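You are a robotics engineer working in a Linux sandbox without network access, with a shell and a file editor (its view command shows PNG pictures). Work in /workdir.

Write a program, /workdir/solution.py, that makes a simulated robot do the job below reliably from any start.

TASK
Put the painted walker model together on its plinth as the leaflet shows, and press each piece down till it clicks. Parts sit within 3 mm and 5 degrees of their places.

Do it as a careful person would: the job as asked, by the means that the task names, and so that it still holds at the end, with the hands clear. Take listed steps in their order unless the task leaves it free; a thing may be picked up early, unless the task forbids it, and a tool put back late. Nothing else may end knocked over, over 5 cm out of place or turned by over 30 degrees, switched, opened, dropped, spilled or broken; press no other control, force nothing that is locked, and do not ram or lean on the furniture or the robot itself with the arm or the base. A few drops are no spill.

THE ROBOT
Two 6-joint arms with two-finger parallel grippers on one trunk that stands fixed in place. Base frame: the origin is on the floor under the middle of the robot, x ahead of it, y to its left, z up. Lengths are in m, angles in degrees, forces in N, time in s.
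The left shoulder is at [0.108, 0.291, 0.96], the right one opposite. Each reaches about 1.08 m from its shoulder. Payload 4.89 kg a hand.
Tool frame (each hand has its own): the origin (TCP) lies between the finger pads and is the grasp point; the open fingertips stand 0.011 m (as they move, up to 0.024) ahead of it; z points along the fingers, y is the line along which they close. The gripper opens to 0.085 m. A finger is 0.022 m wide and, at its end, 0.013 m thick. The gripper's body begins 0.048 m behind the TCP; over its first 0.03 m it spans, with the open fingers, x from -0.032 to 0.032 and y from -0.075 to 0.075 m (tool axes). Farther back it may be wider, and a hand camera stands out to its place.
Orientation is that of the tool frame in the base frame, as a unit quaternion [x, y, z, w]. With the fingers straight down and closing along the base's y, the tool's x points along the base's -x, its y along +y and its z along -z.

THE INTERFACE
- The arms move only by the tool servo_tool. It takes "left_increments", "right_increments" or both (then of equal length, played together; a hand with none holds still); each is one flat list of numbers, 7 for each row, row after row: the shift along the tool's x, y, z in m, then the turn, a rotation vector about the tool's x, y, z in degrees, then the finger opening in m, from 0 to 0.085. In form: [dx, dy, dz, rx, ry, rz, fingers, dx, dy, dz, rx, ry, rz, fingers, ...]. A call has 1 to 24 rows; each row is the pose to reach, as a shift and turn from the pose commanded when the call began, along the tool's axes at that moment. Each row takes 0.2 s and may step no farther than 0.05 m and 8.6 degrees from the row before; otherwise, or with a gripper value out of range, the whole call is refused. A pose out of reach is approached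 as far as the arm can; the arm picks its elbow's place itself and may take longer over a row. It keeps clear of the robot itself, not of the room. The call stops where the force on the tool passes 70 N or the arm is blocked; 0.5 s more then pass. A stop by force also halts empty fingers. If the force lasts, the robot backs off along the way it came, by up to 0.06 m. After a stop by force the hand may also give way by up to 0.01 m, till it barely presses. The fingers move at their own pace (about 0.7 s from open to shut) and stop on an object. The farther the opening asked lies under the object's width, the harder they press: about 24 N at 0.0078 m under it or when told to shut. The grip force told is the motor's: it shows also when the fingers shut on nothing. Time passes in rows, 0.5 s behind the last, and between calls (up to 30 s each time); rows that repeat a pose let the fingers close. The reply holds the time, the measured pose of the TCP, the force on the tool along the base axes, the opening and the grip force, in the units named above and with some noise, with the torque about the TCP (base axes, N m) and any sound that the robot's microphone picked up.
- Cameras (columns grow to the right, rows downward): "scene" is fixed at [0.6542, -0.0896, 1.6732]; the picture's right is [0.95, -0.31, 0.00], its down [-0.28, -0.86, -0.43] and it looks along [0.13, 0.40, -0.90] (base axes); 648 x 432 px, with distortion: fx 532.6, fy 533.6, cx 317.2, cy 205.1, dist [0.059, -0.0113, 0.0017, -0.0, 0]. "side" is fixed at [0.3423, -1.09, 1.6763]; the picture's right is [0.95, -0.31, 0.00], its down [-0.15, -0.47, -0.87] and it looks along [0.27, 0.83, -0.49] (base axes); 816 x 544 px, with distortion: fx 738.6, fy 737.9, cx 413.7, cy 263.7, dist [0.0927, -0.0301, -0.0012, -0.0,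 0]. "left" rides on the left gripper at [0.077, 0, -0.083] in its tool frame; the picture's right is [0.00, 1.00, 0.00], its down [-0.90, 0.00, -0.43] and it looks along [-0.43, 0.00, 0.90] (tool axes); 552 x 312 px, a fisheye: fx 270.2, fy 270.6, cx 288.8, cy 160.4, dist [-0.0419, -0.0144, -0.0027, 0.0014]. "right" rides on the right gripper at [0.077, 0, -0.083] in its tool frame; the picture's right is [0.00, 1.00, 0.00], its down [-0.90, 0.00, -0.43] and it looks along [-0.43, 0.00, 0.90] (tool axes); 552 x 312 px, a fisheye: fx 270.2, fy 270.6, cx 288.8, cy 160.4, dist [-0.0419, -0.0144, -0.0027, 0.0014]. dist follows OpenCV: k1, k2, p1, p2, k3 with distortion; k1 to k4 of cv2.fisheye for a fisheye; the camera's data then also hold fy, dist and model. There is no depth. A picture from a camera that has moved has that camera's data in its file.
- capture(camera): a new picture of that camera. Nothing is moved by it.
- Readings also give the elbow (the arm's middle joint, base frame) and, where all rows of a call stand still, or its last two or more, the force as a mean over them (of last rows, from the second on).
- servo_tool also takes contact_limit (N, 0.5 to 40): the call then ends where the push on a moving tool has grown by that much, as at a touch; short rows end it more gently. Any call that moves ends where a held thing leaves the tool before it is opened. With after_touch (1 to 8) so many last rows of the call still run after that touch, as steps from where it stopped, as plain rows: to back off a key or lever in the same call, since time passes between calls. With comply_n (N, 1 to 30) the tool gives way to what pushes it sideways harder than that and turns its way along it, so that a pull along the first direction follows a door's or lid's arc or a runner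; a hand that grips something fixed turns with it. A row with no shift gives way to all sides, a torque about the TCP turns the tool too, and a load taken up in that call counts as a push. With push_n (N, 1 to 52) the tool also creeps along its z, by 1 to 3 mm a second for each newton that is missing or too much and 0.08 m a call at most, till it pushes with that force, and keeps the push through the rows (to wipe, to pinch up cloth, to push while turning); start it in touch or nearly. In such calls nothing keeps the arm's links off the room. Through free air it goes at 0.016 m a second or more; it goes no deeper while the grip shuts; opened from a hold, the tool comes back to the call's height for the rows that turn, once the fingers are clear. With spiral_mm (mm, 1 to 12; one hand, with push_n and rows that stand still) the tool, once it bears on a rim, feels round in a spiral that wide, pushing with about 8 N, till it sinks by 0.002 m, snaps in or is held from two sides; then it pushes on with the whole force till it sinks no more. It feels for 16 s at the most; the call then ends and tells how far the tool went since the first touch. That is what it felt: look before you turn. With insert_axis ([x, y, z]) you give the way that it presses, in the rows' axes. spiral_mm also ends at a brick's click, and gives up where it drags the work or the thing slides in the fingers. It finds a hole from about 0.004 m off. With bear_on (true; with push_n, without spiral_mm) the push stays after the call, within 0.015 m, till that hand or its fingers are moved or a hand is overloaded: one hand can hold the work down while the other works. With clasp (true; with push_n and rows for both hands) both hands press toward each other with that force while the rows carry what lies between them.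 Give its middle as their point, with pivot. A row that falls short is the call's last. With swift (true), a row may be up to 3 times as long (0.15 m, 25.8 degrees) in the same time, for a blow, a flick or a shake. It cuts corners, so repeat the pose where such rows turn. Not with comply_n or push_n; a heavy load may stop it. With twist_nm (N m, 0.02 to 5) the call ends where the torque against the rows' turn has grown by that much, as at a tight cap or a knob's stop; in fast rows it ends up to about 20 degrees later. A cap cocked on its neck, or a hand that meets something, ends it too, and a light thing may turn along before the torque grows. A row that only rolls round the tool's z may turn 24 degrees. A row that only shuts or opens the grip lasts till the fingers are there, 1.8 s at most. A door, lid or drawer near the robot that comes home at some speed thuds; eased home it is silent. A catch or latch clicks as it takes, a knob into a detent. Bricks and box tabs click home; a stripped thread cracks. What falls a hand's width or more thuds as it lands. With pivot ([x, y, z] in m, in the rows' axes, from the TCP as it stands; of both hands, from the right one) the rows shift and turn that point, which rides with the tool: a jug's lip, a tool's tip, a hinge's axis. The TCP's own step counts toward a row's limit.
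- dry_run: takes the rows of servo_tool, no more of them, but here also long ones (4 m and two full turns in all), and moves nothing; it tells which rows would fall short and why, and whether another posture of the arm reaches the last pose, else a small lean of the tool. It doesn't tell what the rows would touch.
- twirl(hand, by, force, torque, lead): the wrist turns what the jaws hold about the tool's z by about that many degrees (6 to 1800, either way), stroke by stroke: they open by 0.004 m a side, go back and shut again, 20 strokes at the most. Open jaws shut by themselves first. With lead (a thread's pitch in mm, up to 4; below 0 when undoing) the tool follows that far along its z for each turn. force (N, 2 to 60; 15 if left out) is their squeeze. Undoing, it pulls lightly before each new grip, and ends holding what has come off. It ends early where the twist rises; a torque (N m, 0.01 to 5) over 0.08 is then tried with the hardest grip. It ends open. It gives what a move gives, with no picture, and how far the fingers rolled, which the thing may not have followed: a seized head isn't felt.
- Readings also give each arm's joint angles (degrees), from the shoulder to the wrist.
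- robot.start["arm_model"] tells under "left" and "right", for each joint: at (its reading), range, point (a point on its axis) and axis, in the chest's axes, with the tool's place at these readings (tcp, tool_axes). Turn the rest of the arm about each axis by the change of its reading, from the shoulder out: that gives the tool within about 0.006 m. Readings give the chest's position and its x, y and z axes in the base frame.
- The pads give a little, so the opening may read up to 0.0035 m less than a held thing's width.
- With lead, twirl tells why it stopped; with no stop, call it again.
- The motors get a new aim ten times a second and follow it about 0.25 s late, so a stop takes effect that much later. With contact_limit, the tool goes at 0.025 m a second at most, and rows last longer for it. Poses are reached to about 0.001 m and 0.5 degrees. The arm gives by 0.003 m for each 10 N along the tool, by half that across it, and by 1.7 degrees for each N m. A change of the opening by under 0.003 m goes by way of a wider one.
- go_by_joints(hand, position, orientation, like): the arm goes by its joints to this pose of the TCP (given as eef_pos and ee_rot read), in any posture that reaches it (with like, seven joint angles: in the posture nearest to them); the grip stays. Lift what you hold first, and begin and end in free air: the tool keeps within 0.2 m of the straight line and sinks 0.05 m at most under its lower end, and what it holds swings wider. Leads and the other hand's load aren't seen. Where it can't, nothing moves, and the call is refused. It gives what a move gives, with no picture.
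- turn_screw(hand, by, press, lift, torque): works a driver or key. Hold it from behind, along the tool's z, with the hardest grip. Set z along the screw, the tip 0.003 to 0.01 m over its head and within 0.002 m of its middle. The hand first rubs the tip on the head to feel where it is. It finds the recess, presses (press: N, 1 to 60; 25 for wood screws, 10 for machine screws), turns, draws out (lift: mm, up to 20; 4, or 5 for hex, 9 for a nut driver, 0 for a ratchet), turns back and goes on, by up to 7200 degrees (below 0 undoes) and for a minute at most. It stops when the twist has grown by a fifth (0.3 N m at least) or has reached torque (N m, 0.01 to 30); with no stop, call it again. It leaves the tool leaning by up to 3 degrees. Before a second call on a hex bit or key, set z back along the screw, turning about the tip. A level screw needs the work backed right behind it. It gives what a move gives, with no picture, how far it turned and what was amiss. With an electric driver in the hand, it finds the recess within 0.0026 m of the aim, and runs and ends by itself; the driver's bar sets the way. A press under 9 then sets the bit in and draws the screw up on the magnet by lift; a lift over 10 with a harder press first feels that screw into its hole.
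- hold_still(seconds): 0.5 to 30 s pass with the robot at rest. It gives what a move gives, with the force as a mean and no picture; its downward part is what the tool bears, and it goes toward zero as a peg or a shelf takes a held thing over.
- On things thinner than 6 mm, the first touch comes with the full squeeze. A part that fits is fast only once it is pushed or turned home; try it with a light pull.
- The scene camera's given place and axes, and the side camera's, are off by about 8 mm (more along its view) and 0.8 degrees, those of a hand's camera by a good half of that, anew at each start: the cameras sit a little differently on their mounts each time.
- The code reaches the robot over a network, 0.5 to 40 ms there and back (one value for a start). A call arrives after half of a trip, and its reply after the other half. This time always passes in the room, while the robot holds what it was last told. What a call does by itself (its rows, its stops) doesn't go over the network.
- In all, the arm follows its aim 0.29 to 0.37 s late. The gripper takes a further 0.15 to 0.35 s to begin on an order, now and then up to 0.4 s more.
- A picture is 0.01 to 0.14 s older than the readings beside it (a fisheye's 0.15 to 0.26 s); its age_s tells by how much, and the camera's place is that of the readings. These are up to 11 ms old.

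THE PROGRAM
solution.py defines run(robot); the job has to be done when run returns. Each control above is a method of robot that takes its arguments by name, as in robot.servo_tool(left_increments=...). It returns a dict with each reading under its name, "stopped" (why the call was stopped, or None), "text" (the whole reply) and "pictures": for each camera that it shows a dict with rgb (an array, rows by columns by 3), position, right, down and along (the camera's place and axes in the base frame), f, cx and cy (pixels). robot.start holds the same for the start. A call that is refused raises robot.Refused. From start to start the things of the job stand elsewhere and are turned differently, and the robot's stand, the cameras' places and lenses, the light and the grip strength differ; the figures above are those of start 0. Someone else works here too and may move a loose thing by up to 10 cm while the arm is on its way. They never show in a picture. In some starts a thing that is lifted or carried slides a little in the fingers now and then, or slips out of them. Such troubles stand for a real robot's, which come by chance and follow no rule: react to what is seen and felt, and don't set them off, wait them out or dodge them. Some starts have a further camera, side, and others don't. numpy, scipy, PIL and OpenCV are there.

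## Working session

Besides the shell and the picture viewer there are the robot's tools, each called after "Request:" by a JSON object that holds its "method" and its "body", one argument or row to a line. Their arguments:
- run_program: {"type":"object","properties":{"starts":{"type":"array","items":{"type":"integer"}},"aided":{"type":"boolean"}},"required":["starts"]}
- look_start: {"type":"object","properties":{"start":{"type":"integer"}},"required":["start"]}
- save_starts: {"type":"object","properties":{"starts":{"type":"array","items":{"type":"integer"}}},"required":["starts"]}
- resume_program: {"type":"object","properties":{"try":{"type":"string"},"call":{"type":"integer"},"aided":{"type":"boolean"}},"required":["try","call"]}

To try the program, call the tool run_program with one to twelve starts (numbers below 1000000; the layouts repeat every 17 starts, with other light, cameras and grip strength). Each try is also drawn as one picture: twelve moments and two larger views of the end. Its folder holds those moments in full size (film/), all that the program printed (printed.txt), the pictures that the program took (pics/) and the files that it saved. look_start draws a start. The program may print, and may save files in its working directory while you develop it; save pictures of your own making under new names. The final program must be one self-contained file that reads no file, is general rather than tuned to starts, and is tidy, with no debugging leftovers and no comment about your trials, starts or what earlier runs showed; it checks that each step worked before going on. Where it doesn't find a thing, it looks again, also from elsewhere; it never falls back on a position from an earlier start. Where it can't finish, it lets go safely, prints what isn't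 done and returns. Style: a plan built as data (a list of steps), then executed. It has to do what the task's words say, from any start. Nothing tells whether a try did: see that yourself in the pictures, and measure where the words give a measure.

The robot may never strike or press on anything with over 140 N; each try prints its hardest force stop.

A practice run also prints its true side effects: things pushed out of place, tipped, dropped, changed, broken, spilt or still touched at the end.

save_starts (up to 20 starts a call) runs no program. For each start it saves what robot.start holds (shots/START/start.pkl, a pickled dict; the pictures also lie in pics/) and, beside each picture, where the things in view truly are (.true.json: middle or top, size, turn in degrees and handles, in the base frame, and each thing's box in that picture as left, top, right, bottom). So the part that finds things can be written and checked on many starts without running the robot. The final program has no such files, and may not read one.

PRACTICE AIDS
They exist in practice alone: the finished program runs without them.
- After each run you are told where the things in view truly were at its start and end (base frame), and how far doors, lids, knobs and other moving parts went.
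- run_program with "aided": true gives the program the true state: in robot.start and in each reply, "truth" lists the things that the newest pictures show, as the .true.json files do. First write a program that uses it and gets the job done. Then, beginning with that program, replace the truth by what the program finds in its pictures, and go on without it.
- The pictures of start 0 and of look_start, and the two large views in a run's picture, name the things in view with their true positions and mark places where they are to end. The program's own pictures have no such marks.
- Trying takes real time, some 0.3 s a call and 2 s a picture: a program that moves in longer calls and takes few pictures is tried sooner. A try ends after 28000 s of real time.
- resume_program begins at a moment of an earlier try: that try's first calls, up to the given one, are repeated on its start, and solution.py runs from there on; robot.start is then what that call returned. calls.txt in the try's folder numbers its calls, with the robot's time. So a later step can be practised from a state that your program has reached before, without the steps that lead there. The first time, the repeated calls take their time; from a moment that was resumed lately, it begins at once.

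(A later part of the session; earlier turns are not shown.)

```bash
cd /workdir && cat src/30_parts.py src/35_kit.py src/40_hand.py
```

```text
# --------------------------------------------------------------------------------------
# The kit. Each part stands on z = 0 and faces -y.
# --------------------------------------------------------------------------------------

STUD = 7.5
SAND = 21.2


def plinth():
    return [block("brown", 0, 0, 74.4, 59.4, 0, 16.7), block("sand", 0, 0, 69.3, 54.4, 16.7, SAND),
            tab(-20, 0, SAND, 3.5, 7), tab(20, 0, SAND, 7, 3.5),
            lathe("blue", 58.9, -42.6, (SAND, 9.9), (45, 9.9)),
            moved(pose((-54.8, -40, 0)) @ turn(13.4 * Z), block("clay", 0, 0, 10.2, 10.2, SAND, 40.2))]


def leg(paint):
    return [box(paint, -11.6, 11.6, -20.5, 13.8, 0, 10), block(paint, 0, 0, 8.1, 8.8, 10, 38.2),
            box(paint, -7.2, 7.2, -12.4, -9.3, 33, 47.7), block("iron", 0, 0, 6.7, 6.7, 38.2, 57.1),
            rod("steel", (-9.3, 0, 40.4), (9.3, 0, 40.4), 6.7), rod("iron", (-9, 0, 13.2), (9, 0, 13.2), 5.5),
            tab(0, 0, 57.1, 3.9, 3.9),
            *[box("iron", x - 2.5, x + 2.5, -24.6, -20.5, 0.4, 5) for x in (-8, 0, 8)],
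            *[rod("steel", (x, 10, 10), (x, 8.2, 33), 1.3, sides=6) for x in (-4.5, 4.5)]]


def hip():
    return [block("iron", 0, 0, 29.5, 10.7, 0, 13), lathe("steel", 0, 0, (13, 10.5), (17.5, 10.5)),
            block("cream", 0, 0, 7.7, 12.4, 0.5, 12), rod("brass", (-31.2, 0, 6.5), (31.2, 0, 6.5), 5.3),
            tab(0, 0, 17.3, 6.9, 4.4)]


def torso():
    return [block("green", 0, 0, 22.3, 16.5, 0, 37), tab(0, 0, 37.2, 7.9, 3.9),
            box("iron", -12.9, 12.9, -39.8, -16.5, 0.5, 5), tab(0, -29.7, 5.2, 5.9, 3.4),
            box("iron", -19.2, 19.2, 16.5, 39, 0.5, 5), tab(0, 29, 5.2, 9.8, 2.8),
            box("iron", -40.5, -22.3, -8.6, 8.6, 14, 21.5), tab(-32.8, 0, 21.3, 3, 5.4),
            box("iron", 22.3, 40.5, -8.6, 8.6, 14, 21.5), tab(32.8, 0, 21.3, 4.4, 3.4),
            box("red", -16.9, -13, -16.9, -16.5, 3.8, 35.7), box("yellow", 13, 16.9, -16.9, -16.5, 3.8, 35.7)]


def arm(side):
    x = 8.4 * side
    solids = [block("green", -1.05 * side, 0, 17.2, 9.7, 40.1, 50.9), pin(0.45 * side, 0, 50.9, 3.3),
              block("iron", x, 0, 5.5, 6.5, 14.8, 40.1), box("green", x - 9, x + 9, -31.7, 10.5, 0, 14.8),
              rod("steel", (x, -24.7, 14.8), (x, -7.6, 40.1), 1.2, sides=6),
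              rod("brass", (x + 9 * side, 2, 7.7), (x + 10.7 * side, 2, 7.7), 5.3)]
    if side < 0:
        return solids + [rod("steel", (x, -31.7, 7.7), (x, -55.7, 7.7), 7.2, 0.3)]
    jaw = [[(3.2, -31.7), (8.7, -31.7), (10.8, -43.6), (6.2, -43.6)],
           [(6.2, -43.6), (10.8, -43.6), (3.8, -53), (2.8, -53)]]
    return solids + [prism("steel", 3.9, 11.2, *[(x + k * a, b) for a, b in piece]) for piece in jaw for k in (-1, 1)]


def cockpit():
    return [block("cream", 0, 0, 11.7, 11.6, 0, 22.2), box("cyan", -8.6, 8.6, -11.8, -11.6, 11.8, 18.5),
            lathe("orange", 0, -2.7, (22.2, 4.9), (28.2, 4.7), (30.9, 3), (32.2, 1), sides=12)]


def engine():
    return [block("black", 0, 0, 20.5, 10, 0, 25), block("grille", 0, 0, 15.9, 10.4, 3, 20.4),
            pin(-12, 0, 25, 2.8), pin(12, 0, 25, 2.8)]


def pipe():
    return [lathe("copper", 0, 0, (0, 6.4), (22, 6.4)), lathe("copper", 0, 0, (22, 7.3), (23.5, 5.4)),
            lathe("copper", 0, 0, (23.5, 5.4), (35, 5.4)), lathe("copper", 0, 0, (35, 5.4), (37.4, 6.6)),
            lathe("black", 0, 0, (37.4, 4.4), (37.5, 4.4))]


def dome(paint):
    return [lathe(paint, 0, 0, (0, 13.8), (2, 13.8), (8, 12.9), (12, 10.9), (14.7, 6.5), (16, 3), sides=20)]


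def pod():
    return [block("white", 0, 0, 16.5, 10.5, 0, 14.9), pin(0, 0, 15.1, 2.8),
            *[rod("red", (x, -12.7, 7.9), (x, 12.7, 7.9), 2.7, sides=8) for x in (-9.9, 0, 9.9)]]


def dish():
    return [lathe("iron", 0, 0, (0, 6.4), (11.1, 6.4)), lathe("steel", 0, 0, (11.1, 4), (19.4, 14), sides=20),
            lathe("brass", 0, 0, (19.4, 0.7), (24.6, 1.5), sides=6)]



@dataclass(frozen=True)
class Grip:
    """Where the pads go on a standing part: about the upright through (x, y), down to the
    height `low`, closing along `bearing` (0 for x, 90 for y) till they are `width` apart."""
    bearing: float
    width: float
    low: float
    x: float = 0
    y: float = 0


@dataclass(frozen=True, eq=False)
class Kind:
    """A sort of part. It looks the same again after a turn by `period`; 0 if it is round."""
    name: str
    shape: Shape
    period: float
    grips: tuple = ()

    @cached_property
    def twins(self):
        return [turn(yaw * Z) for yaw in np.arange(0, 360, self.period or 15)]


LEG_GRIPS = Grip(0, 18, 27), Grip(90, 21.2, 20, y=-1.8)
ARM_GRIPS = Grip(90, 19.8, 36), Grip(0, 34.4, 40)
DOME_GRIPS = Grip(90, 27.5, 1.2),

PLINTH = Kind("plinth", Shape(plinth()), 360)
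RED_LEG = Kind("red leg", Shape(leg("red")), 360, LEG_GRIPS)
YELLOW_LEG = Kind("yellow leg", Shape(leg("yellow")), 360, LEG_GRIPS)
HIP = Kind("hip block", Shape(hip()), 180, (Grip(90, 22, 2), Grip(0, 60, 2)))
TORSO = Kind("torso", Shape(torso()), 360, (Grip(90, 33.9, 15), Grip(0, 45, 30)))
ENGINE = Kind("engine", Shape(engine()), 180, (Grip(0, 42, 5, y=3), Grip(90, 21, 3)))
COCKPIT = Kind("cockpit", Shape(cockpit()), 360, (Grip(0, 25, 4, y=-2), Grip(90, 25, 3)))
PIPE = Kind("exhaust pipe", Shape(pipe()), 0, (Grip(90, 13.6, 12),))
DRILL_ARM = Kind("drill arm", Shape(arm(-1)), 360, ARM_GRIPS)
CLAW_ARM = Kind("claw arm", Shape(arm(1)), 360, ARM_GRIPS)
RED_DOME = Kind("red dome", Shape(dome("red")), 0, DOME_GRIPS)
YELLOW_DOME = Kind("yellow dome", Shape(dome("yellow")), 0, DOME_GRIPS)
POD = Kind("signal pod", Shape(pod()), 180, (Grip(0, 33.9, 4), Grip(90, 22, 2)))
DISH = Kind("radar dish", Shape(dish()), 0, (Grip(90, 27.8, 6),))

# The leaflet: each part in its turn, with its place on the plinth.
LEAFLET = [
    (RED_LEG, (-20, 0, 22.2)), (YELLOW_LEG, (20, 0, 22.2)),
    (HIP, (0, 0, 79.5)),
    (TORSO, (0, 0, 97)),
    (ENGINE, (0, 29, 102)), (COCKPIT, (0, -29.7, 102)),
    (PIPE, (-12, 29, 127)), (PIPE, (12, 29, 127)),
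    (DRILL_ARM, (-43.5, 0, 78.5)), (CLAW_ARM, (43.5, 0, 78.5)),
    (RED_DOME, (-44, 0, 129.5)), (YELLOW_DOME, (44, 0, 129.5)),
    (POD, (0, 0, 134.3)), (DISH, (0, 0, 149.5)),
]

# --------------------------------------------------------------------------------------
# The gripper, in its tool frame
# --------------------------------------------------------------------------------------

def fingertip(opening):
    """How far the fingertips stand ahead of the TCP; they swing forward as they close."""
    return np.sqrt(57.15 ** 2 - (opening / 2 - 5.5) ** 2) - 32.9


@cache
def gripper(opening):
    inner, tip = opening / 2, fingertip(opening)
    link = prism("", -19.5, 19.5, (-88, 6), (-88, 19), (tip - 41, inner + 14), (tip - 41, inner - 1))
    finger = [box("", -11, 11, inner, inner + 7.5, tip - 37.5, tip),
              box("", -11, 11, inner + 7.5, inner + 13.5, tip - 40, tip - 6),
              box("", -14, 14, inner + 5, inner + 31, tip - 58, tip - 41),
              box("", -14, 14, 54, 78, -98, -36),
              ("", link[1][..., ::-1])]
    return Shape(finger + [moved(turn(180 * Z), solid) for solid in finger] + [block("", 0, 0, 20, 42, -100, -49)])



@cache
def whole_hand(opening):
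    """All that can touch things: the gripper, the sloping backs of its fingers, camera, plug and wrist."""
    inner, tip = opening / 2, fingertip(opening)
    outline = prism("", -13, 13, (tip - 6, inner + 7), (tip - 6, inner + 13), (tip - 28, inner + 33),
                    (tip - 58, inner + 33), (tip - 58, inner + 7))
    back = "", outline[1][..., ::-1]
    return Shape(gripper(opening).solids + [
        back, moved(turn(180 * Z), back), box("", 30, 100, -22, 22, -122, -83), box("", -56, -30, -22, 22, -127, -85),
        lathe("", 0, 0, (-190, 46), (-98, 46), sides=8), lathe("", 0, 0, (-300, 62), (-180, 62), sides=8)])
```

```bash
cd /workdir && cat src/50_view.py src/60_find.py
```

```text
# --------------------------------------------------------------------------------------
# Pictures
# --------------------------------------------------------------------------------------

def camera_pose(picture):
    axes = Rotation.from_matrix(np.column_stack([picture[k] for k in ("right", "down", "along")]))
    return pose(1000 * np.asarray(picture["position"]), axes.as_matrix())


class View:
    """A picture and its camera. `hand` is the (shape, pose) of the fingers that show in it."""

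    def __init__(self, picture, told=None, hand=None, balance=1):
        self.rgb, self.hand, self.balance = picture["rgb"], hand, balance
        self.focal = np.array([picture["f"], picture["fy"]])
        self.centre = np.array([picture["cx"], picture["cy"]])
        self.dist = np.asarray(picture["dist"], float)
        self.fisheye = picture["model"] == "fisheye"
        self.told = camera_pose(picture) if told is None else told
        self.remount(np.zeros(6))

    def remount(self, mount):
        """Correct the camera's told place by a shift and turn in its own axes."""
        self.pose = self.told @ twist(mount)
        self.eye = self.pose[:3, 3]

    def bend(self, t):
        k, t2 = self.dist, t * t
        return 1 + t2 * (k[0] + t2 * (k[1] + t2 * (k[2] + t2 * k[3])))

    def project(self, points):
        q = (points - self.eye) @ self.pose[:3, :3]
        if self.fisheye:
            r = np.hypot(q[..., 0], q[..., 1]) + 1e-9
            t = np.minimum(np.arctan2(r, q[..., 2]), 1.5)
            xy = q[..., :2] * (t * self.bend(t) / r)[..., None]
        else:
            k = self.dist
            a, b = np.moveaxis(np.clip(q[..., :2] / np.maximum(q[..., 2:], 1e-6), -1, 1), -1, 0)
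            r2 = a * a + b * b
            g = 1 + r2 * (k[0] + r2 * (k[1] + r2 * k[4])) + 2 * (k[2] * b + k[3] * a)
            xy = np.stack([a * g + k[3] * r2, b * g + k[2] * r2], -1)
        return xy * self.focal + self.centre

    def on_level(self, pixels, z):
        """Where the rays through these pixels of a fisheye meet a level plane."""
        xy = (pixels - self.centre) / self.focal
        t = r = norm(xy, axis=-1, keepdims=True) + 1e-9
        for _ in range(8):
            t = r / self.bend(t)
        rays = np.concatenate([xy * np.sin(t) / r, np.cos(t)], -1) @ self.pose[:3, :3].T
        return self.eye + rays * (z - self.eye[2]) / rays[..., 2:]

    @cached_property
    def smooth(self):
        return cv2.GaussianBlur((self.rgb * self.balance).astype(np.float32), (0, 0), 0.6)

    @cached_property
    def streaks(self):
        return streaks(self.smooth, 6)

    @cached_property
    def busy(self):
        """1 where the picture is crowded with edges, as on things and not on the bare table."""
        light = cv2.GaussianBlur(np.log(self.smooth + 20), (0, 0), 0.8)
        slope = norm(np.dstack([cv2.Sobel(light, -1, *order, scale=1 / 8) for order in ((1, 0), (0, 1))]), axis=2)
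        disc = cv2.getStructuringElement(cv2.MORPH_ELLIPSE, (15, 15))
        return cv2.morphologyEx((slope > 0.035).astype(np.uint8), cv2.MORPH_CLOSE, disc)

    @cached_property
    def frame(self):
        """1 where the lens gives a picture."""
        mask = np.zeros(self.rgb.shape[:2], np.uint8)
        mask[3:-3, 3:-3] = 1
        if self.fisheye:
            rows, columns = np.indices(mask.shape)
            mask[np.hypot(columns - mask.shape[1] / 2, rows - mask.shape[0] / 2) > 0.47 * mask.shape[1]] = 0
        return mask

    @cached_property
    def free(self):
        """1 where the picture shows the room, and not the camera's own hand."""
        mask = self.frame.copy()
        if self.hand:
            shape, T = self.hand
            for _, rings in shape.solids:
                corners = apply(T, rings.reshape(-1, 3))
                pixels = self.project((corners[:, None] + corners).reshape(-1, 3) / 2)
                cv2.fillConvexPoly(mask, cv2.convexHull(np.round(pixels).astype(np.int32)), 0)
        return cv2.erode(mask, np.ones((9, 9), np.uint8))

    def shows(self, points, others=()):
        """Which points lie in the picture, hidden neither by the hand nor by other (shape, pose)."""
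        shown = read(self.frame, self.project(points)[None], cv2.INTER_NEAREST)[0] > 0
        rays = points - self.eye
        depth, ways = norm(rays, axis=1), unit(rays)
        for shape, T in [*others, *filter(None, [self.hand])]:
            near = shown & (norm(np.cross(ways, apply(T, shape.middle) - self.eye), axis=1) < shape.radius)
            if near.any():
                shown[near] = shape.cast(apply(inv(T), self.eye), ways[near] @ T[:3, :3])[0] > depth[near] - 1
        return shown


def read(image, pixels, interpolation=cv2.INTER_LINEAR):
    return cv2.remap(image, pixels.astype(np.float32), None, interpolation)


def white_balance(views, site):
    """The gains that give the plinth's sand its own colour."""
    sand = apply(site, lattice(np.arange(-35, 36, 2), np.arange(18, 45, 2), [SAND])[:, :, 0])
    seen = np.concatenate([read(view.rgb, view.project(sand)).reshape(-1, 3) for view in views])
    gains = np.divide((183, 153, 110), np.median(seen, 0) + 1e-6)
    return gains / gains.mean()


def calibrate(views, site, trusted=()):
    """Find how a hand's camera really sits on its mount: so that all its pictures, and the
    trusted ones of another camera, show the grains of the plinth's sand in the same places."""
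    pitch, half = 0.5, 14
    grid = lattice(np.arange(-95, 95, pitch), np.arange(-85, 85, pitch), [SAND])[:, :, 0]
    spots = [(round((x + 95) / pitch), round((y + 85) / pitch))
             for x in range(-54, 55, 12) for y in range(-42, 43, 12)
             if not (abs(x) > 40 and y < -20) and not (abs(x) < 36 and abs(y) < 14)]
    ground = apply(site, grid)
    everyone = [*trusted, *views]
    guess = np.zeros(7)
    for reach in (30, 6, 2):
        grains = []
        for view in views:
            view.remount(guess)
        for view in everyone:
            grey = read(view.smooth, view.project(ground + guess[6] * Z), cv2.INTER_CUBIC).mean(2)
            grains.append(cv2.GaussianBlur(grey, (0, 0), 1) - cv2.GaussianBlur(grey, (0, 0), 4))
        matches = []
        for (i, first), (j, second) in itertools.combinations(enumerate(everyone), 2):
            pairs = []
            for a, b in spots if second in views else ():
                wide = half + reach
                fit = cv2.matchTemplate(grains[j][a - wide:a + wide + 1, b - wide:b + wide + 1],
                                        grains[i][a - half:a + half + 1, b - half:b + half + 1], cv2.TM_CCOEFF_NORMED)
                _, best, _, (c, r) = cv2.minMaxLoc(fit)
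                if best > 0.6 and 0 < min(c, r) and max(c, r) < 2 * reach:
                    shift = r + summit(*fit[r - 1:r + 2, c]) - reach, c + summit(*fit[r, c - 1:c + 2]) - reach, 0
                    pairs.append(apply(site, grid[a, b] + pitch * np.array([(0, 0, 0), shift])) + guess[6] * Z)
            if pairs:
                here, there = np.array(pairs).transpose(1, 0, 2)
                matches.append((first, first.project(here), second, second.project(there)))
        if sum(len(match[1]) for match in matches) < 40:
            return None

        def misfit(six_and_level):
            for view in views:
                view.remount(six_and_level)
            z = ground[0, 0, 2] + six_and_level[6]
            gaps = [(one.on_level(p, z) - other.on_level(q, z))[:, :2].ravel() for one, p, other, q in matches]
            return np.r_[np.concatenate(gaps), six_and_level * (0.05, 0.05, 0.05, 0.4, 0.4, 0.4, 0.05)]

        guess = least_squares(misfit, guess, loss="cauchy", f_scale=1 if reach > 6 else 0.25).x
    for view in views:
        view.remount(guess)
    return guess


def summit(before, peak, after):
    """Where a parabola through three samples peaks, counted from the middle one."""
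    return 0.5 * (before - after) / np.minimum(before - 2 * peak + after, -1e-9)


def trace(view, points, ways, reach):
    """Look for an edge within `reach` pixels across each model edge. Gives the change of the
    pixel distance per mm that the point moves, that distance, and the edge's contrast."""
    pixels = view.project(points)
    per_mm = np.stack([view.project(points + 0.01 * axis) - pixels for axis in (X, Y, Z)], 1) / 0.01
    along = unit(np.einsum("ij,ijk->ik", ways, per_mm))
    across = along[:, ::-1] * (-1, 1)
    steps = np.arange(-reach - 1, reach + 1.01, 0.5)
    line = pixels[:, None] + steps[:, None] * across[:, None]
    profile = sum(read(view.smooth, line + k * along[:, None], cv2.INTER_CUBIC) for k in (-1, 0, 1)) / 3
    slope = norm(profile[:, 2:] - profile[:, :-2], axis=2)
    inner, steps = slope[:, 1:-1], steps[2:-2]
    peaks = (inner >= slope[:, 2:]) & (inner > slope[:, :-2])
    appeal = peaks * np.sqrt(inner) * np.exp(-0.5 * (steps / (0.6 * reach)) ** 2)
    best, each = appeal.argmax(1), np.arange(len(points))
    found = peaks[each, best]
    offset = steps[best] + 0.5 * summit(*(slope[each, best + k] for k in range(3)))
    return np.einsum("ijk,ik->ij", per_mm, across), np.where(found, offset, 0), found * inner[each, best]


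def edges_in(view, shape, T, others):
    points, ways, weights = shape.outline(apply(inv(T), view.eye))
    points = apply(T, points)
    shown = view.shows(points, others) if len(points) else []
    return points[shown], ways[shown] @ T[:3, :3].T, weights[shown]


def align(shape, T, views, others, doubt, pivot=None, reaches=(4, 3, 2.5, 2, 2)):
    """Move a shape from the pose T till its edges lie on those in the pictures. `doubt` tells
    how far it may be off in each shift and turn, in the axes of `pivot` (level, if not given)."""
    pivot = pose(apply(T, shape.middle)) if pivot is None else pivot
    stiffness, change = 1 / np.square(doubt), np.zeros(6)
    for reach in reaches:
        rows, offsets, weights = [np.zeros((0, 6))], [[]], [[]]
        for view in views:
            points, ways, weight = edges_in(view, shape, T, others)
            if len(points):
                gain, offset, contrast = trace(view, points, ways, reach)
                gain = gain @ pivot[:3, :3]
                rows.append(np.c_[gain, np.radians(np.cross(apply(inv(pivot), points), gain))])
                offsets.append(offset)
                weights.append(weight * np.minimum(contrast / 20, 1))
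        rows, offsets, weights = map(np.concatenate, (rows, offsets, weights))
        step = np.zeros(6)
        for slack in (0.5, 0.35, 0.25, 0.25):
            trust = weights / (1 + ((offsets - rows @ step) / (slack * reach)) ** 2)
            step = np.linalg.solve(rows.T @ (rows * trust[:, None]) + np.diag(stiffness),
                                   rows.T @ (trust * offsets) - stiffness * change)
        change += step
        T = pivot @ twist(step) @ inv(pivot) @ T
    return T


# --------------------------------------------------------------------------------------
# Finding things
# --------------------------------------------------------------------------------------

# Each paint: redness and its spread, yellowness and its spread, brightness when facing up.
PAINTS = {
    "sand": (18, 6, 35, 7, 150), "brown": (14, 9, 16, 11, 95), "clay": (37, 8, 45, 8, 105),
    "blue": (-19, 10, -42, 16, 145), "red": (88, 22, 53, 14, 105), "yellow": (20, 12, 76, 17, 185),
    "green": (-19, 7, 25, 8, 112), "cream": (8, 6, 22, 8, 205), "orange": (52, 16, 75, 16, 160),
    "cyan": (-25, 12, -17, 14, 150), "black": (2, 6, 2, 7, 76), "grille": (20, 10, 52, 20, 130),
    "iron": (-1, 6, 2, 7, 95), "steel": (2, 6, 4, 7, 160), "stud": (1, 6, 4, 7, 205),
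    "copper": (46, 12, 49, 13, 140), "white": (1, 5, 2, 6, 260), "brass": (19, 10, 55, 18, 125),
    "mat": (-2, 4, 0, 4, 195), "wood": (16, 4, 31, 5, 150),
}


def tones(rgb):
    """Redness, yellowness and log brightness."""
    r, g, b = np.moveaxis(rgb, -1, 0)
    light = (r + g + b) / 3
    return 100 * (r - g) / (light + 20), 100 * ((r + g) / 2 - b) / (light + 20), np.log(light + 1)


def likeness(tone, paint, facing_up):
    """From 0 to 1: how much these tones look like the paint, on a top (1) or on a side (0)."""
    red, red_spread, yellow, yellow_spread, light = PAINTS[paint]
    shade = np.abs(tone[2] - np.log(light * (0.55 + 0.45 * facing_up), dtype=np.float32))
    return np.exp(-0.5 * (((tone[0] - red) / red_spread) ** 2 + ((tone[1] - yellow) / yellow_spread) ** 2
                          + (np.maximum(shade - 0.15, 0) / 0.3) ** 2))


def streaks(image, faint):
    """Cosine and sine of twice the direction in which the image changes; near 0 where it is faint."""
    dx, dy = (cv2.Sobel(image, -1, *order, scale=1 / 8) for order in ((1, 0), (0, 1)))
    xx, yy, xy = (cv2.transform(product, np.ones((1, 3))) for product in (dx * dx, dy * dy, dx * dy))
    return np.dstack([xx - yy, 2 * xy]) / (xx + yy + faint ** 2)[..., None]


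def rate(shape, T, views, others):
    """From 0 to 1: how well the pictures show this shape's edges and paints at the pose T."""
    edges, colours = np.zeros(2), {}
    for view in views:
        points, ways, weights = edges_in(view, shape, T, others)
        if not len(points):
            continue
        sharpness = (200 / norm(apply(T, shape.middle) - view.eye)) ** 2
        pixels = view.project(points)
        u, v = unit(view.project(points + 0.1 * ways) - pixels).T
        response = (read(view.streaks, pixels[None])[0] * np.c_[v * v - u * u, -2 * u * v]).sum(1)
        edges += sharpness * np.array([weights @ response, weights.sum()])

        points, faces = shape.skin(apply(inv(T), view.eye), max(2, shape.radius / 16))
        shown = view.shows(apply(T, points), others)
        if shown.any():
            tone = np.array(tones(read(view.smooth, view.project(apply(T, points[shown]))[None])[0]))
            paints, up = shape.paints[faces[shown]], np.clip(shape.normals[faces[shown]] @ T[2, :3], 0, 1)
            for paint in set(paints):
                own = paints == paint
                sums = np.array([likeness(tone[:, own], paint, up[own]).sum(), own.sum()])
                colours[paint] = colours.get(paint, 0) + sharpness * sums
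    if not colours:
        return 0.0
    matched, area = np.array(list(colours.values())).T
    colour = np.exp(np.average(np.log(0.05 + 0.95 * matched / area), weights=np.sqrt(area)))
    return float(np.sqrt(max(edges[0] / edges[1], 0) * colour))


class Overview:
    """Pictures merged on level slices over a stretch of the table, to search it densely."""

    def __init__(self, views, site, half_size, pitch=2.0):
        self.views, self.axes, self.pitch, self.slices = views, pose(rotation=site[:3, :3]), pitch, {}
        self.grid = apply(site, lattice(*(np.arange(-half, half, pitch) for half in half_size), [0])[:, :, 0])

    def slice(self, level):
        """For the slice at this height: the merged streaks, and the cells, shares and tones of
        the samples that the views give of it. Near and steep views count the most."""
        if level not in self.slices:
            images, weights = [], []
            for view in self.views:
                pixels, rays = view.project(self.grid + level * Z), view.eye - self.grid - level * Z
                quality = rays[..., 2] / np.einsum("...i,...i", rays, rays)
                weights.append(read(view.free, pixels, cv2.INTER_NEAREST) * quality * quality * quality)
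                images.append(read(view.smooth, pixels))
            shares = (np.array(weights) / (sum(weights) + 1e-15)).astype(np.float32)
            merged = sum(share[..., None] * streaks(image, 8) for share, image in zip(shares, images))
            counts = shares > 0.08
            cells = (np.flatnonzero(counts) % shares[0].size).astype(np.int32)
            self.slices[level] = merged, cells, shares[counts], tones(np.array(images)[counts])
        return self.slices[level]

    def paint(self, level, paint, facing_up):
        merged, cells, shares, tone = self.slice(level)
        sums = np.bincount(cells, shares * likeness(tone, paint, facing_up), merged.size // 2)
        return sums.astype(np.float32).reshape(merged.shape[:2])

    def guesses(self, shape, rest, turns, count):
        """The likeliest poses of a shape that lies as `rest` says, turned by up to `turns` degrees."""
        (spots, paints, ups), (marks, ways) = template(shape, rest)
        rim = int(2 * shape.radius / self.pitch)

        def padded(image):
            return cv2.copyMakeBorder(image, rim, rim, rim, rim, cv2.BORDER_CONSTANT)

        def shifted(image, point):
            a, b = rim + np.round(point[:2] / self.pitch).astype(int)
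            return image[a:a + self.grid.shape[0], b:b + self.grid.shape[1]]

        keys = [(4 * round(spot[2] / 4), paint, up) for spot, paint, up in zip(spots, paints, ups)]
        paint_maps = {key: padded(self.paint(*key)) for key in set(keys)}
        levels = [4 * round(mark[2] / 4) for mark in marks]
        edge_maps = {level: cv2.split(padded(self.slice(level)[0])) for level in set(levels)}
        yaws = np.arange(0, max(turns, 1), min(15, 150 * self.pitch / shape.radius))
        scores = []
        for yaw in yaws:
            R = turn(yaw * Z)
            colour = sum(shifted(paint_maps[key], spot) for key, spot in zip(keys, apply(R, spots)))
            edge = sum(shifted(edge_maps[level][0], mark) * float(u * u - v * v)
                       - shifted(edge_maps[level][1], mark) * float(2 * u * v)
                       for level, mark, (u, v, _) in zip(levels, apply(R, marks), apply(R, ways)))
            scores.append(colour * np.maximum(edge, 0) / (len(spots) * len(marks)))
        scores, found = np.array(scores), []
        while len(found) < count and scores.max() > 0:
            k, a, b = np.unravel_index(scores.argmax(), scores.shape)
            found.append((scores[k, a, b], pose(self.grid[a, b]) @ self.axes @ turn(yaws[k] * Z) @ rest.pose))
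            gap = np.abs(yaws - yaws[k])
            scores[np.minimum(gap, turns - gap) < 35, max(a - 6, 0):a + 7, max(b - 6, 0):b + 7] = 0
        return found


@dataclass(frozen=True, eq=False)
class Rest:
    """One way in which a shape can lie on a table at z = 0."""
    pose: np.ndarray


@cache
def template(shape, rest):
    """Some points on a lying shape's paints and on its edges, as they show from above."""
    lying = Shape([moved(rest.pose, solid) for solid in shape.solids])
    eyes = lying.middle + 400 * np.array([Z] + [apply(turn(a * Z), (0.5, 0, 0.87)) for a in range(15, 360, 60)])
    spots, faces = map(np.concatenate, zip(*(lying.skin(eye, lying.radius / 14) for eye in eyes)))
    _, paint, amount = np.unique(lying.paints[faces], return_inverse=True, return_counts=True)
    order = np.argsort(paint, kind="stable")
    i = order[spread(amount[paint[order]] ** -0.3, 48)]
    marks, ways, weights = lying.outline(lying.middle + 2000 * Z)
    j = spread(weights, 48)
    return ((spots[i], lying.paints[faces[i]], (lying.normals[faces[i], 2] > 0.7).astype(int)),
            (marks[j], unit(ways[j] * (1, 1, 0))))


def spread(weights, count):
    """So many indices, evenly spread by weight."""
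    return np.searchsorted(np.cumsum(weights), (np.arange(count) + 0.5) / count * weights.sum())



UPRIGHT = Rest(np.eye(4))
ON_TABLE = (4, 4, 0.01, 0.01, 0.01, 8)


@dataclass(eq=False)
class Sighting:
    """A pose at which the pictures may show a part, and how well they do."""
    kind: Kind
    pose: np.ndarray
    rating: float = 0

    @property
    def middle(self):
        return apply(self.pose, self.kind.shape.middle)

    def agrees(self, T, shift, degrees):
        """Whether the part at the pose T would be within so many mm and degrees of this one."""
        between = inv(T) @ self.pose
        spin = bearing(between[:3, 0]) + self.kind.period / 2
        spin = spin % self.kind.period - self.kind.period / 2 if self.kind.period else 0
        return norm(between[:3, 3]) < shift and max(angle(between[:3, 2], Z), abs(spin)) < degrees

    def overlaps(self, shape, T):
        if norm(self.middle - apply(T, shape.middle)) > self.kind.shape.radius + shape.radius:
            return False
        return np.mean(shape.clearance(apply(inv(T) @ self.pose, self.kind.shape.cloud[::5])) < 0) > 0.03

    def examine(self, views, others, doubt=ON_TABLE):
        """Refine the pose and the rating with the nearest views."""
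        views = sorted((view for view in views if view.shows(self.middle[None], others)[0]),
                       key=lambda view: norm(view.eye - self.middle))[:4]
        self.pose = align(self.kind.shape, self.pose, views, others, doubt)
        self.rating = rate(self.kind.shape, self.pose, views, others)
        return self


def clutter_in(views, site, half_size):
    """Points above the table that every view shows as busy: things that are not of the kit."""
    grid = apply(site, lattice(*(np.arange(-half, half, 4) for half in half_size), np.arange(12, 70, 8)))
    seen = busy = 0
    for view in views:
        pixels = view.project(grid.reshape(len(grid), -1, 3))
        free = read(view.free, pixels, cv2.INTER_NEAREST)
        seen, busy = seen + free, busy + free * read(view.busy, pixels, cv2.INTER_NEAREST)
    return grid[np.cumprod(((seen > 1) & (busy == seen)).reshape(grid.shape[:3]), 2) > 0]
```

```bash
cd /workdir && cat src/70_arm.py src/80_room.py
```

```text
# --------------------------------------------------------------------------------------
# The arms
# --------------------------------------------------------------------------------------

DOWN = turn(180 * Y)
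LENS_SLANT = 25.5
LENS = pose((77, 0, -83)) @ turn(-LENS_SLANT * Y)


def raised(T, by):
    return pose(by * Z) @ T


def backed(T, by):
    return T @ pose(-by * Z)


class Arm:
    """One arm with its gripper and camera, and its latest readings."""

    def __init__(self, robot, side):
        self.robot, self.side = robot, side
        self.sign = 1 if side == "left" else -1
        self.shoulder = 1000 * np.asarray(robot.start["chest position"]) + (60, 420 * self.sign, 0)
        self.sounds = ""
        self.note(robot.start)
        self.opening = 85
        self.lens = inv(self.tool) @ camera_pose(robot.start["pictures"][side])
        self.mount, self.balance = np.zeros(6), 1

    def note(self, reply):
        rotation = Rotation.from_quat(reply[f"{self.side}_ee_rot"]).as_matrix()
        self.tool = pose(1000 * np.asarray(reply[f"{self.side}_eef_pos"]), rotation)
        self.width = 1000 * reply[f"{self.side}_grip_width"]
        self.force = np.asarray(reply[f"{self.side}_contact_force"])
        self.sounds += "".join(line for line in reply["text"].splitlines() if line.startswith("heard"))

    def posture(self, T):
        """For a pose of the tool: how much reach is to spare, and the angle of the last joint."""
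        wrist = backed(T, 242)[:3, 3] - self.shoulder
        swing = np.arctan2(wrist[1], wrist[0]) + self.sign * np.arcsin(min(134 / norm(wrist[:2]), 1))
        hinge = np.array([-np.sin(swing), np.cos(swing), 0])
        link = unit(np.cross(T[:3, 2], hinge))
        return 817 - norm(wrist - 100 * link + 134 * self.sign * hinge), bearing((-link @ T[:3, 0], link @ T[:3, 1]))

    def reaches(self, T, spare=2):
        reach, roll = self.posture(T)
        return reach >= spare and abs(roll) < 168

    def within_reach(self, T):
        """The same pose, drawn toward the shoulder if it lies too far out."""
        short = max(2 - self.posture(T)[0], 0)
        return pose(1.1 * short * unit((self.shoulder - T[:3, 3]) * (1, 1, 0))) @ T

    def facing(self, point, heading=0, lean=0):
        """The tool at a point with its fingers down, leaning away from the shoulder, then turned."""
        return pose(point) @ turn((bearing(point - self.shoulder) + heading) * Z) @ turn(-lean * Y) @ DOWN

    def line(self, start, goal, pace=44):
        """Poses from start to goal that begin and end slowly and keep the last joint in its range."""
        roll = self.posture(goal)[1] - self.posture(start)[1]
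        swing = untwist(inv(start) @ goal @ turn(-roll * Z))[3:]
        shift = goal[:3, 3] - start[:3, 3]
        count = int(np.ceil(max(norm(shift) / pace, norm(swing + roll * Z) / 7.8, 0.1)))
        speeds = np.r_[0.5, np.ones(count - 1), 0.4, 0.1] if pace > 10 and count > 1 else np.ones(count)
        return [self.within_reach(pose(shift * s) @ start @ turn(swing * s) @ turn(roll * s * Z))
                for s in np.cumsum(speeds) / speeds.sum()]

    def move(self, *goals, pace=44, rest=0, **options):
        """Go through these poses, `pace` mm a row, and rest some rows. Tells why it stopped, if it did."""
        corners = [self.tool, *goals]
        poses = [T for start, goal in zip(corners, goals) for T in self.line(start, goal, pace)]
        poses += [corners[-1]] * rest
        origin = self.tool
        for first in range(0, len(poses), 22):
            batch = poses[first:first + 22]
            rows = [np.r_[untwist(inv(origin) @ T), self.opening] / (1000, 1000, 1000, 1, 1, 1, 1000) for T in batch]
            reply = self.robot.servo_tool(**{f"{self.side}_increments": np.ravel(rows).tolist()}, **options)
            self.note(reply)
            if reply["stopped"]:
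                return reply["stopped"]
            origin = batch[-1]
        return None

    def settle(self, goal, slack):
        """Correct the tool's place till it reads within `slack` of the goal."""
        for _ in range(3):
            if norm(self.tool[:2, 3] - goal[:2, 3]) < slack and abs(self.tool[2, 3] - goal[2, 3]) < 0.8:
                break
            self.move(goal, rest=1)

    def set_fingers(self, opening):
        self.opening = min(opening, 85)
        self.move(rest=5)

    def look(self):
        picture = self.robot.capture(camera=self.side)["pictures"][self.side]
        tool = pose(self.tool[:3, 3], (camera_pose(picture) @ inv(self.lens))[:3, :3])
        view = View(picture, tool @ self.lens, (gripper(int(np.clip(self.width, 0, 85))), tool), self.balance)
        view.remount(self.mount)
        return view

    def vantages(self, point, distance, heading, slant):
        """Poses from which the camera sees a point, those most like the wish first."""
        options = sorted(itertools.product(range(-150, 151, 25), range(-25, 66, 10)),
                         key=lambda option: abs(option[0] - heading) + 3 * abs(option[1] - slant))
        for h, s in options:
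            T = self.facing(point, h, s - LENS_SLANT) @ turn(-LENS_SLANT * Y) @ pose(-distance * Z) @ inv(LENS)
            if self.reaches(T, 15):
                yield T


# --------------------------------------------------------------------------------------
# What is known of the room, and how to move and take hold in it
# --------------------------------------------------------------------------------------

LEANS = (0, 12, -12, 24, -24, 35, -35, 45, -45, 55, -55)


@dataclass(eq=False)
class Piece:
    """A part of the kit. Its pose is None while it is lost or in a hand."""
    kind: Kind
    place: np.ndarray
    pose: np.ndarray = None
    rating: float = 0
    fitted: bool = False


@dataclass
class Grasp:
    """A way to move a piece: the tool's pose and opening to take it, and those to leave it."""
    cost: float
    arm: Arm
    width: float
    take: np.ndarray
    opening: float
    leave: np.ndarray = None
    release: float = None


def handholds(kind):
    """The poses of the tool on a standing part, each with its grip and a cost."""
    for grip, flip, lean in itertools.product(kind.grips, (0, 180) if kind.period else (0,), LEANS):
        for bite in (5 + min(abs(lean) / 7, 6), 4)[:1 + (abs(lean) > 40)]:
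            tilt = np.radians(abs(lean))
            pads = pose((grip.x, grip.y, grip.low + bite * np.cos(tilt) + 11 * np.sin(tilt)))
            T = pads @ turn((grip.bearing - 90 + flip) * Z) @ turn(lean * Y) @ DOWN
            cost = abs(lean) / 12 + 2 * kind.grips.index(grip) + 2 * (bite == 4)
            yield backed(T, fingertip(grip.width) - bite), grip, cost


class Room:
    def __init__(self):
        self.plinth = None
        self.pieces = [Piece(kind, pose(place)) for kind, place in LEAFLET]
        self.clutter = np.zeros((0, 3))
        self.table = None

    @property
    def level(self):
        return self.plinth[2, 3]

    def seat(self, piece):
        return self.plinth @ piece.place

    def things(self, but=None):
        """The (shape, pose) of all that stands in a known place."""
        poses = [(piece.kind, self.seat(piece) if piece.fitted else piece.pose) for piece in self.pieces if piece is not but]
        return [(kind.shape, T) for kind, T in [(PLINTH, self.plinth), *poses] if T is not None]

    def points(self, but=None):
        return np.concatenate([np.zeros((0, 3))] + [apply(T, shape.cloud) for shape, T in self.things(but)])

    def add_clutter(self, points):
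        if len(points):
            self.clutter = np.r_[self.clutter, points[cKDTree(self.points()[:, :2]).query(points[:, :2])[0] > 9]]

    @staticmethod
    def gaps(shape, T, points, far):
        """The distances of those points from a shape that are nearer than `far`."""
        local = apply(inv(T), points)
        local = local[((local > shape.corners.min(0) - far) & (local < shape.corners.max(0) + far)).all(1)]
        gaps = shape.clearance(local)
        return gaps[gaps < far]

    def strain(self, arm, T, opening, points):
        """How awkward it is to bring the tool to a pose with this opening; inf if it can't be."""
        hand = whole_hand(int(opening))
        if not arm.reaches(T) or apply(T, hand.corners[hand.corners[:, 2] < -30])[:, 2].min() < self.level + 6:
            return np.inf
        gap = min(self.gaps(hand, backed(T, back), points, 7).min(initial=7) for back in (0, 22, 45))
        if gap < 0.5:
            return np.inf
        reach, roll = arm.posture(T)
        clutter = len(self.gaps(gripper(int(opening)), T, self.clutter, 3))
        return (7 - gap) ** 2 / 8 + max(1 - reach / 20, 0) + abs(roll) / 200 + min(np.sqrt(clutter) / 2, 6)

    def easiest(self, arm, poses, width, margins, points):
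        """Of some poses of the tool, and margins beside the part: the least strain, its pose and opening."""
        best = np.inf, None, None
        for T in sorted(poses, key=lambda T: abs(arm.posture(T)[1])):
            for rank, margin in enumerate(margins):
                if rank + abs(arm.posture(T)[1]) / 200 < best[0]:
                    opening = min(width + 2 * margin, 85)
                    best = min(best, (rank + self.strain(arm, T, opening, points), T, opening), key=lambda b: b[0])
        return best

    def takes(self, arm, piece, T, lean):
        """The ways for an arm to take a piece that stands at T, leaning by no more than `lean`."""
        points = self.points(but=piece)
        points = points[norm(points - T[:3, 3], axis=1) < 300]
        for hold, grip, cost in handholds(piece.kind):
            if angle(hold[:3, 2], -Z) < lean:
                poses = [T @ twin @ hold for twin in piece.kind.twins]
                strain, take, opening = self.easiest(arm, poses, grip.width, (9, 5), points)
                if strain < np.inf:
                    yield Grasp(cost + strain, arm, grip.width, take, opening)

    def fitting(self, arm, piece, T):
        """The best way to take a piece from T straight to its seat, if there is one."""
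        points, grasps = self.points(but=piece), []
        for grasp in self.takes(arm, piece, T, 15):
            poses = [self.seat(piece) @ twin @ inv(T) @ grasp.take for twin in piece.kind.twins]
            strain, grasp.leave, grasp.release = self.easiest(arm, poses, grasp.width, (5, 2.5), points)
            grasp.cost += strain + angle(grasp.take[:3, 2], -Z) / 3
            grasps += [grasp] * (grasp.leave is not None)
        return min(grasps, key=lambda grasp: grasp.cost, default=None)

    def free_spots(self, fitter, piece):
        """Places well inside the table where a piece can wait within the fitting arm's reach."""
        spots = apply(self.plinth, lattice(np.arange(-400, 400, 15), np.arange(-100, 400, 15), [0]).reshape(-1, 3))
        inside = -(spots[:, :2] @ self.table[:, :2].T + self.table[:, 2]).max(1)
        crowd = cKDTree(np.r_[self.points(but=piece), self.clutter][:, :2])
        shape = piece.kind.shape
        space = crowd.query(spots[:, :2])[0] - norm((shape.corners - shape.middle)[:, :2], axis=1).max()
        reach = np.array([fitter.posture(fitter.facing(spot + 40 * Z))[0] for spot in spots])
        appeal = np.minimum(space, 40) + np.minimum(inside, 50) / 2 + np.minimum(reach, 50) / 5
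        appeal -= norm(spots - piece.pose[:3, 3], axis=1) / 40
        appeal[(space < 8) | (inside < 0) | (reach < 20)] = -np.inf
        for _ in range(5):
            if appeal.max() > -np.inf:
                spot = spots[appeal.argmax()]
                appeal[norm(spots - spot, axis=1) < 40] = -np.inf
                yield spot

    def shifting(self, arms, piece):
        """The best way to take a piece to a free spot from which the first arm can fit it."""
        takes = [grasp for arm in arms for grasp in self.takes(arm, piece, piece.pose, 90)]
        takes.sort(key=lambda grasp: grasp.cost + 6 * arms.index(grasp.arm))
        points = self.points(but=piece)
        for grasp, spot in itertools.product(takes[:6], self.free_spots(arms[0], piece)):
            hold = inv(piece.pose) @ grasp.take
            centred = pose(-piece.kind.shape.middle * (1, 1, 0)) @ hold
            poses = [pose(spot) @ turn(yaw * Z) @ centred for yaw in range(0, 360, 30)]
            _, grasp.leave, grasp.release = self.easiest(grasp.arm, poses, grasp.width, (8, 4), points)
            if grasp.leave is not None and self.fitting(arms[0], piece, grasp.leave @ inv(hold)):
                return grasp
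        return None

    def route(self, arm, goal, load=None):
        """The corners of a way to the goal: up, across and down, no higher than it need be.
        `load` is the shape that the hand holds and its pose in the tool's frame."""
        bodies = [(whole_hand(int(np.clip(max(arm.opening, arm.width), 0, 85))), np.eye(4)), *filter(None, [load])]
        points = np.r_[self.points(), self.clutter[::3]]

        def clear(T):
            return all(apply(T @ hold, shape.corners)[:, 2].min() > self.level + 25
                       and not len(self.gaps(shape, T @ hold, points, 14)) for shape, hold in bodies)

        for height in min(arm.tool[2, 3], goal[2, 3]) + np.arange(0, 260, 15):
            first, last = (arm.within_reach(raised(T, max(height - T[2, 3], 0))) for T in (arm.tool, goal))
            if all(map(clear, [first, last, *arm.line(first, last, 20)])):
                break
        return first, first, last, last, goal
```

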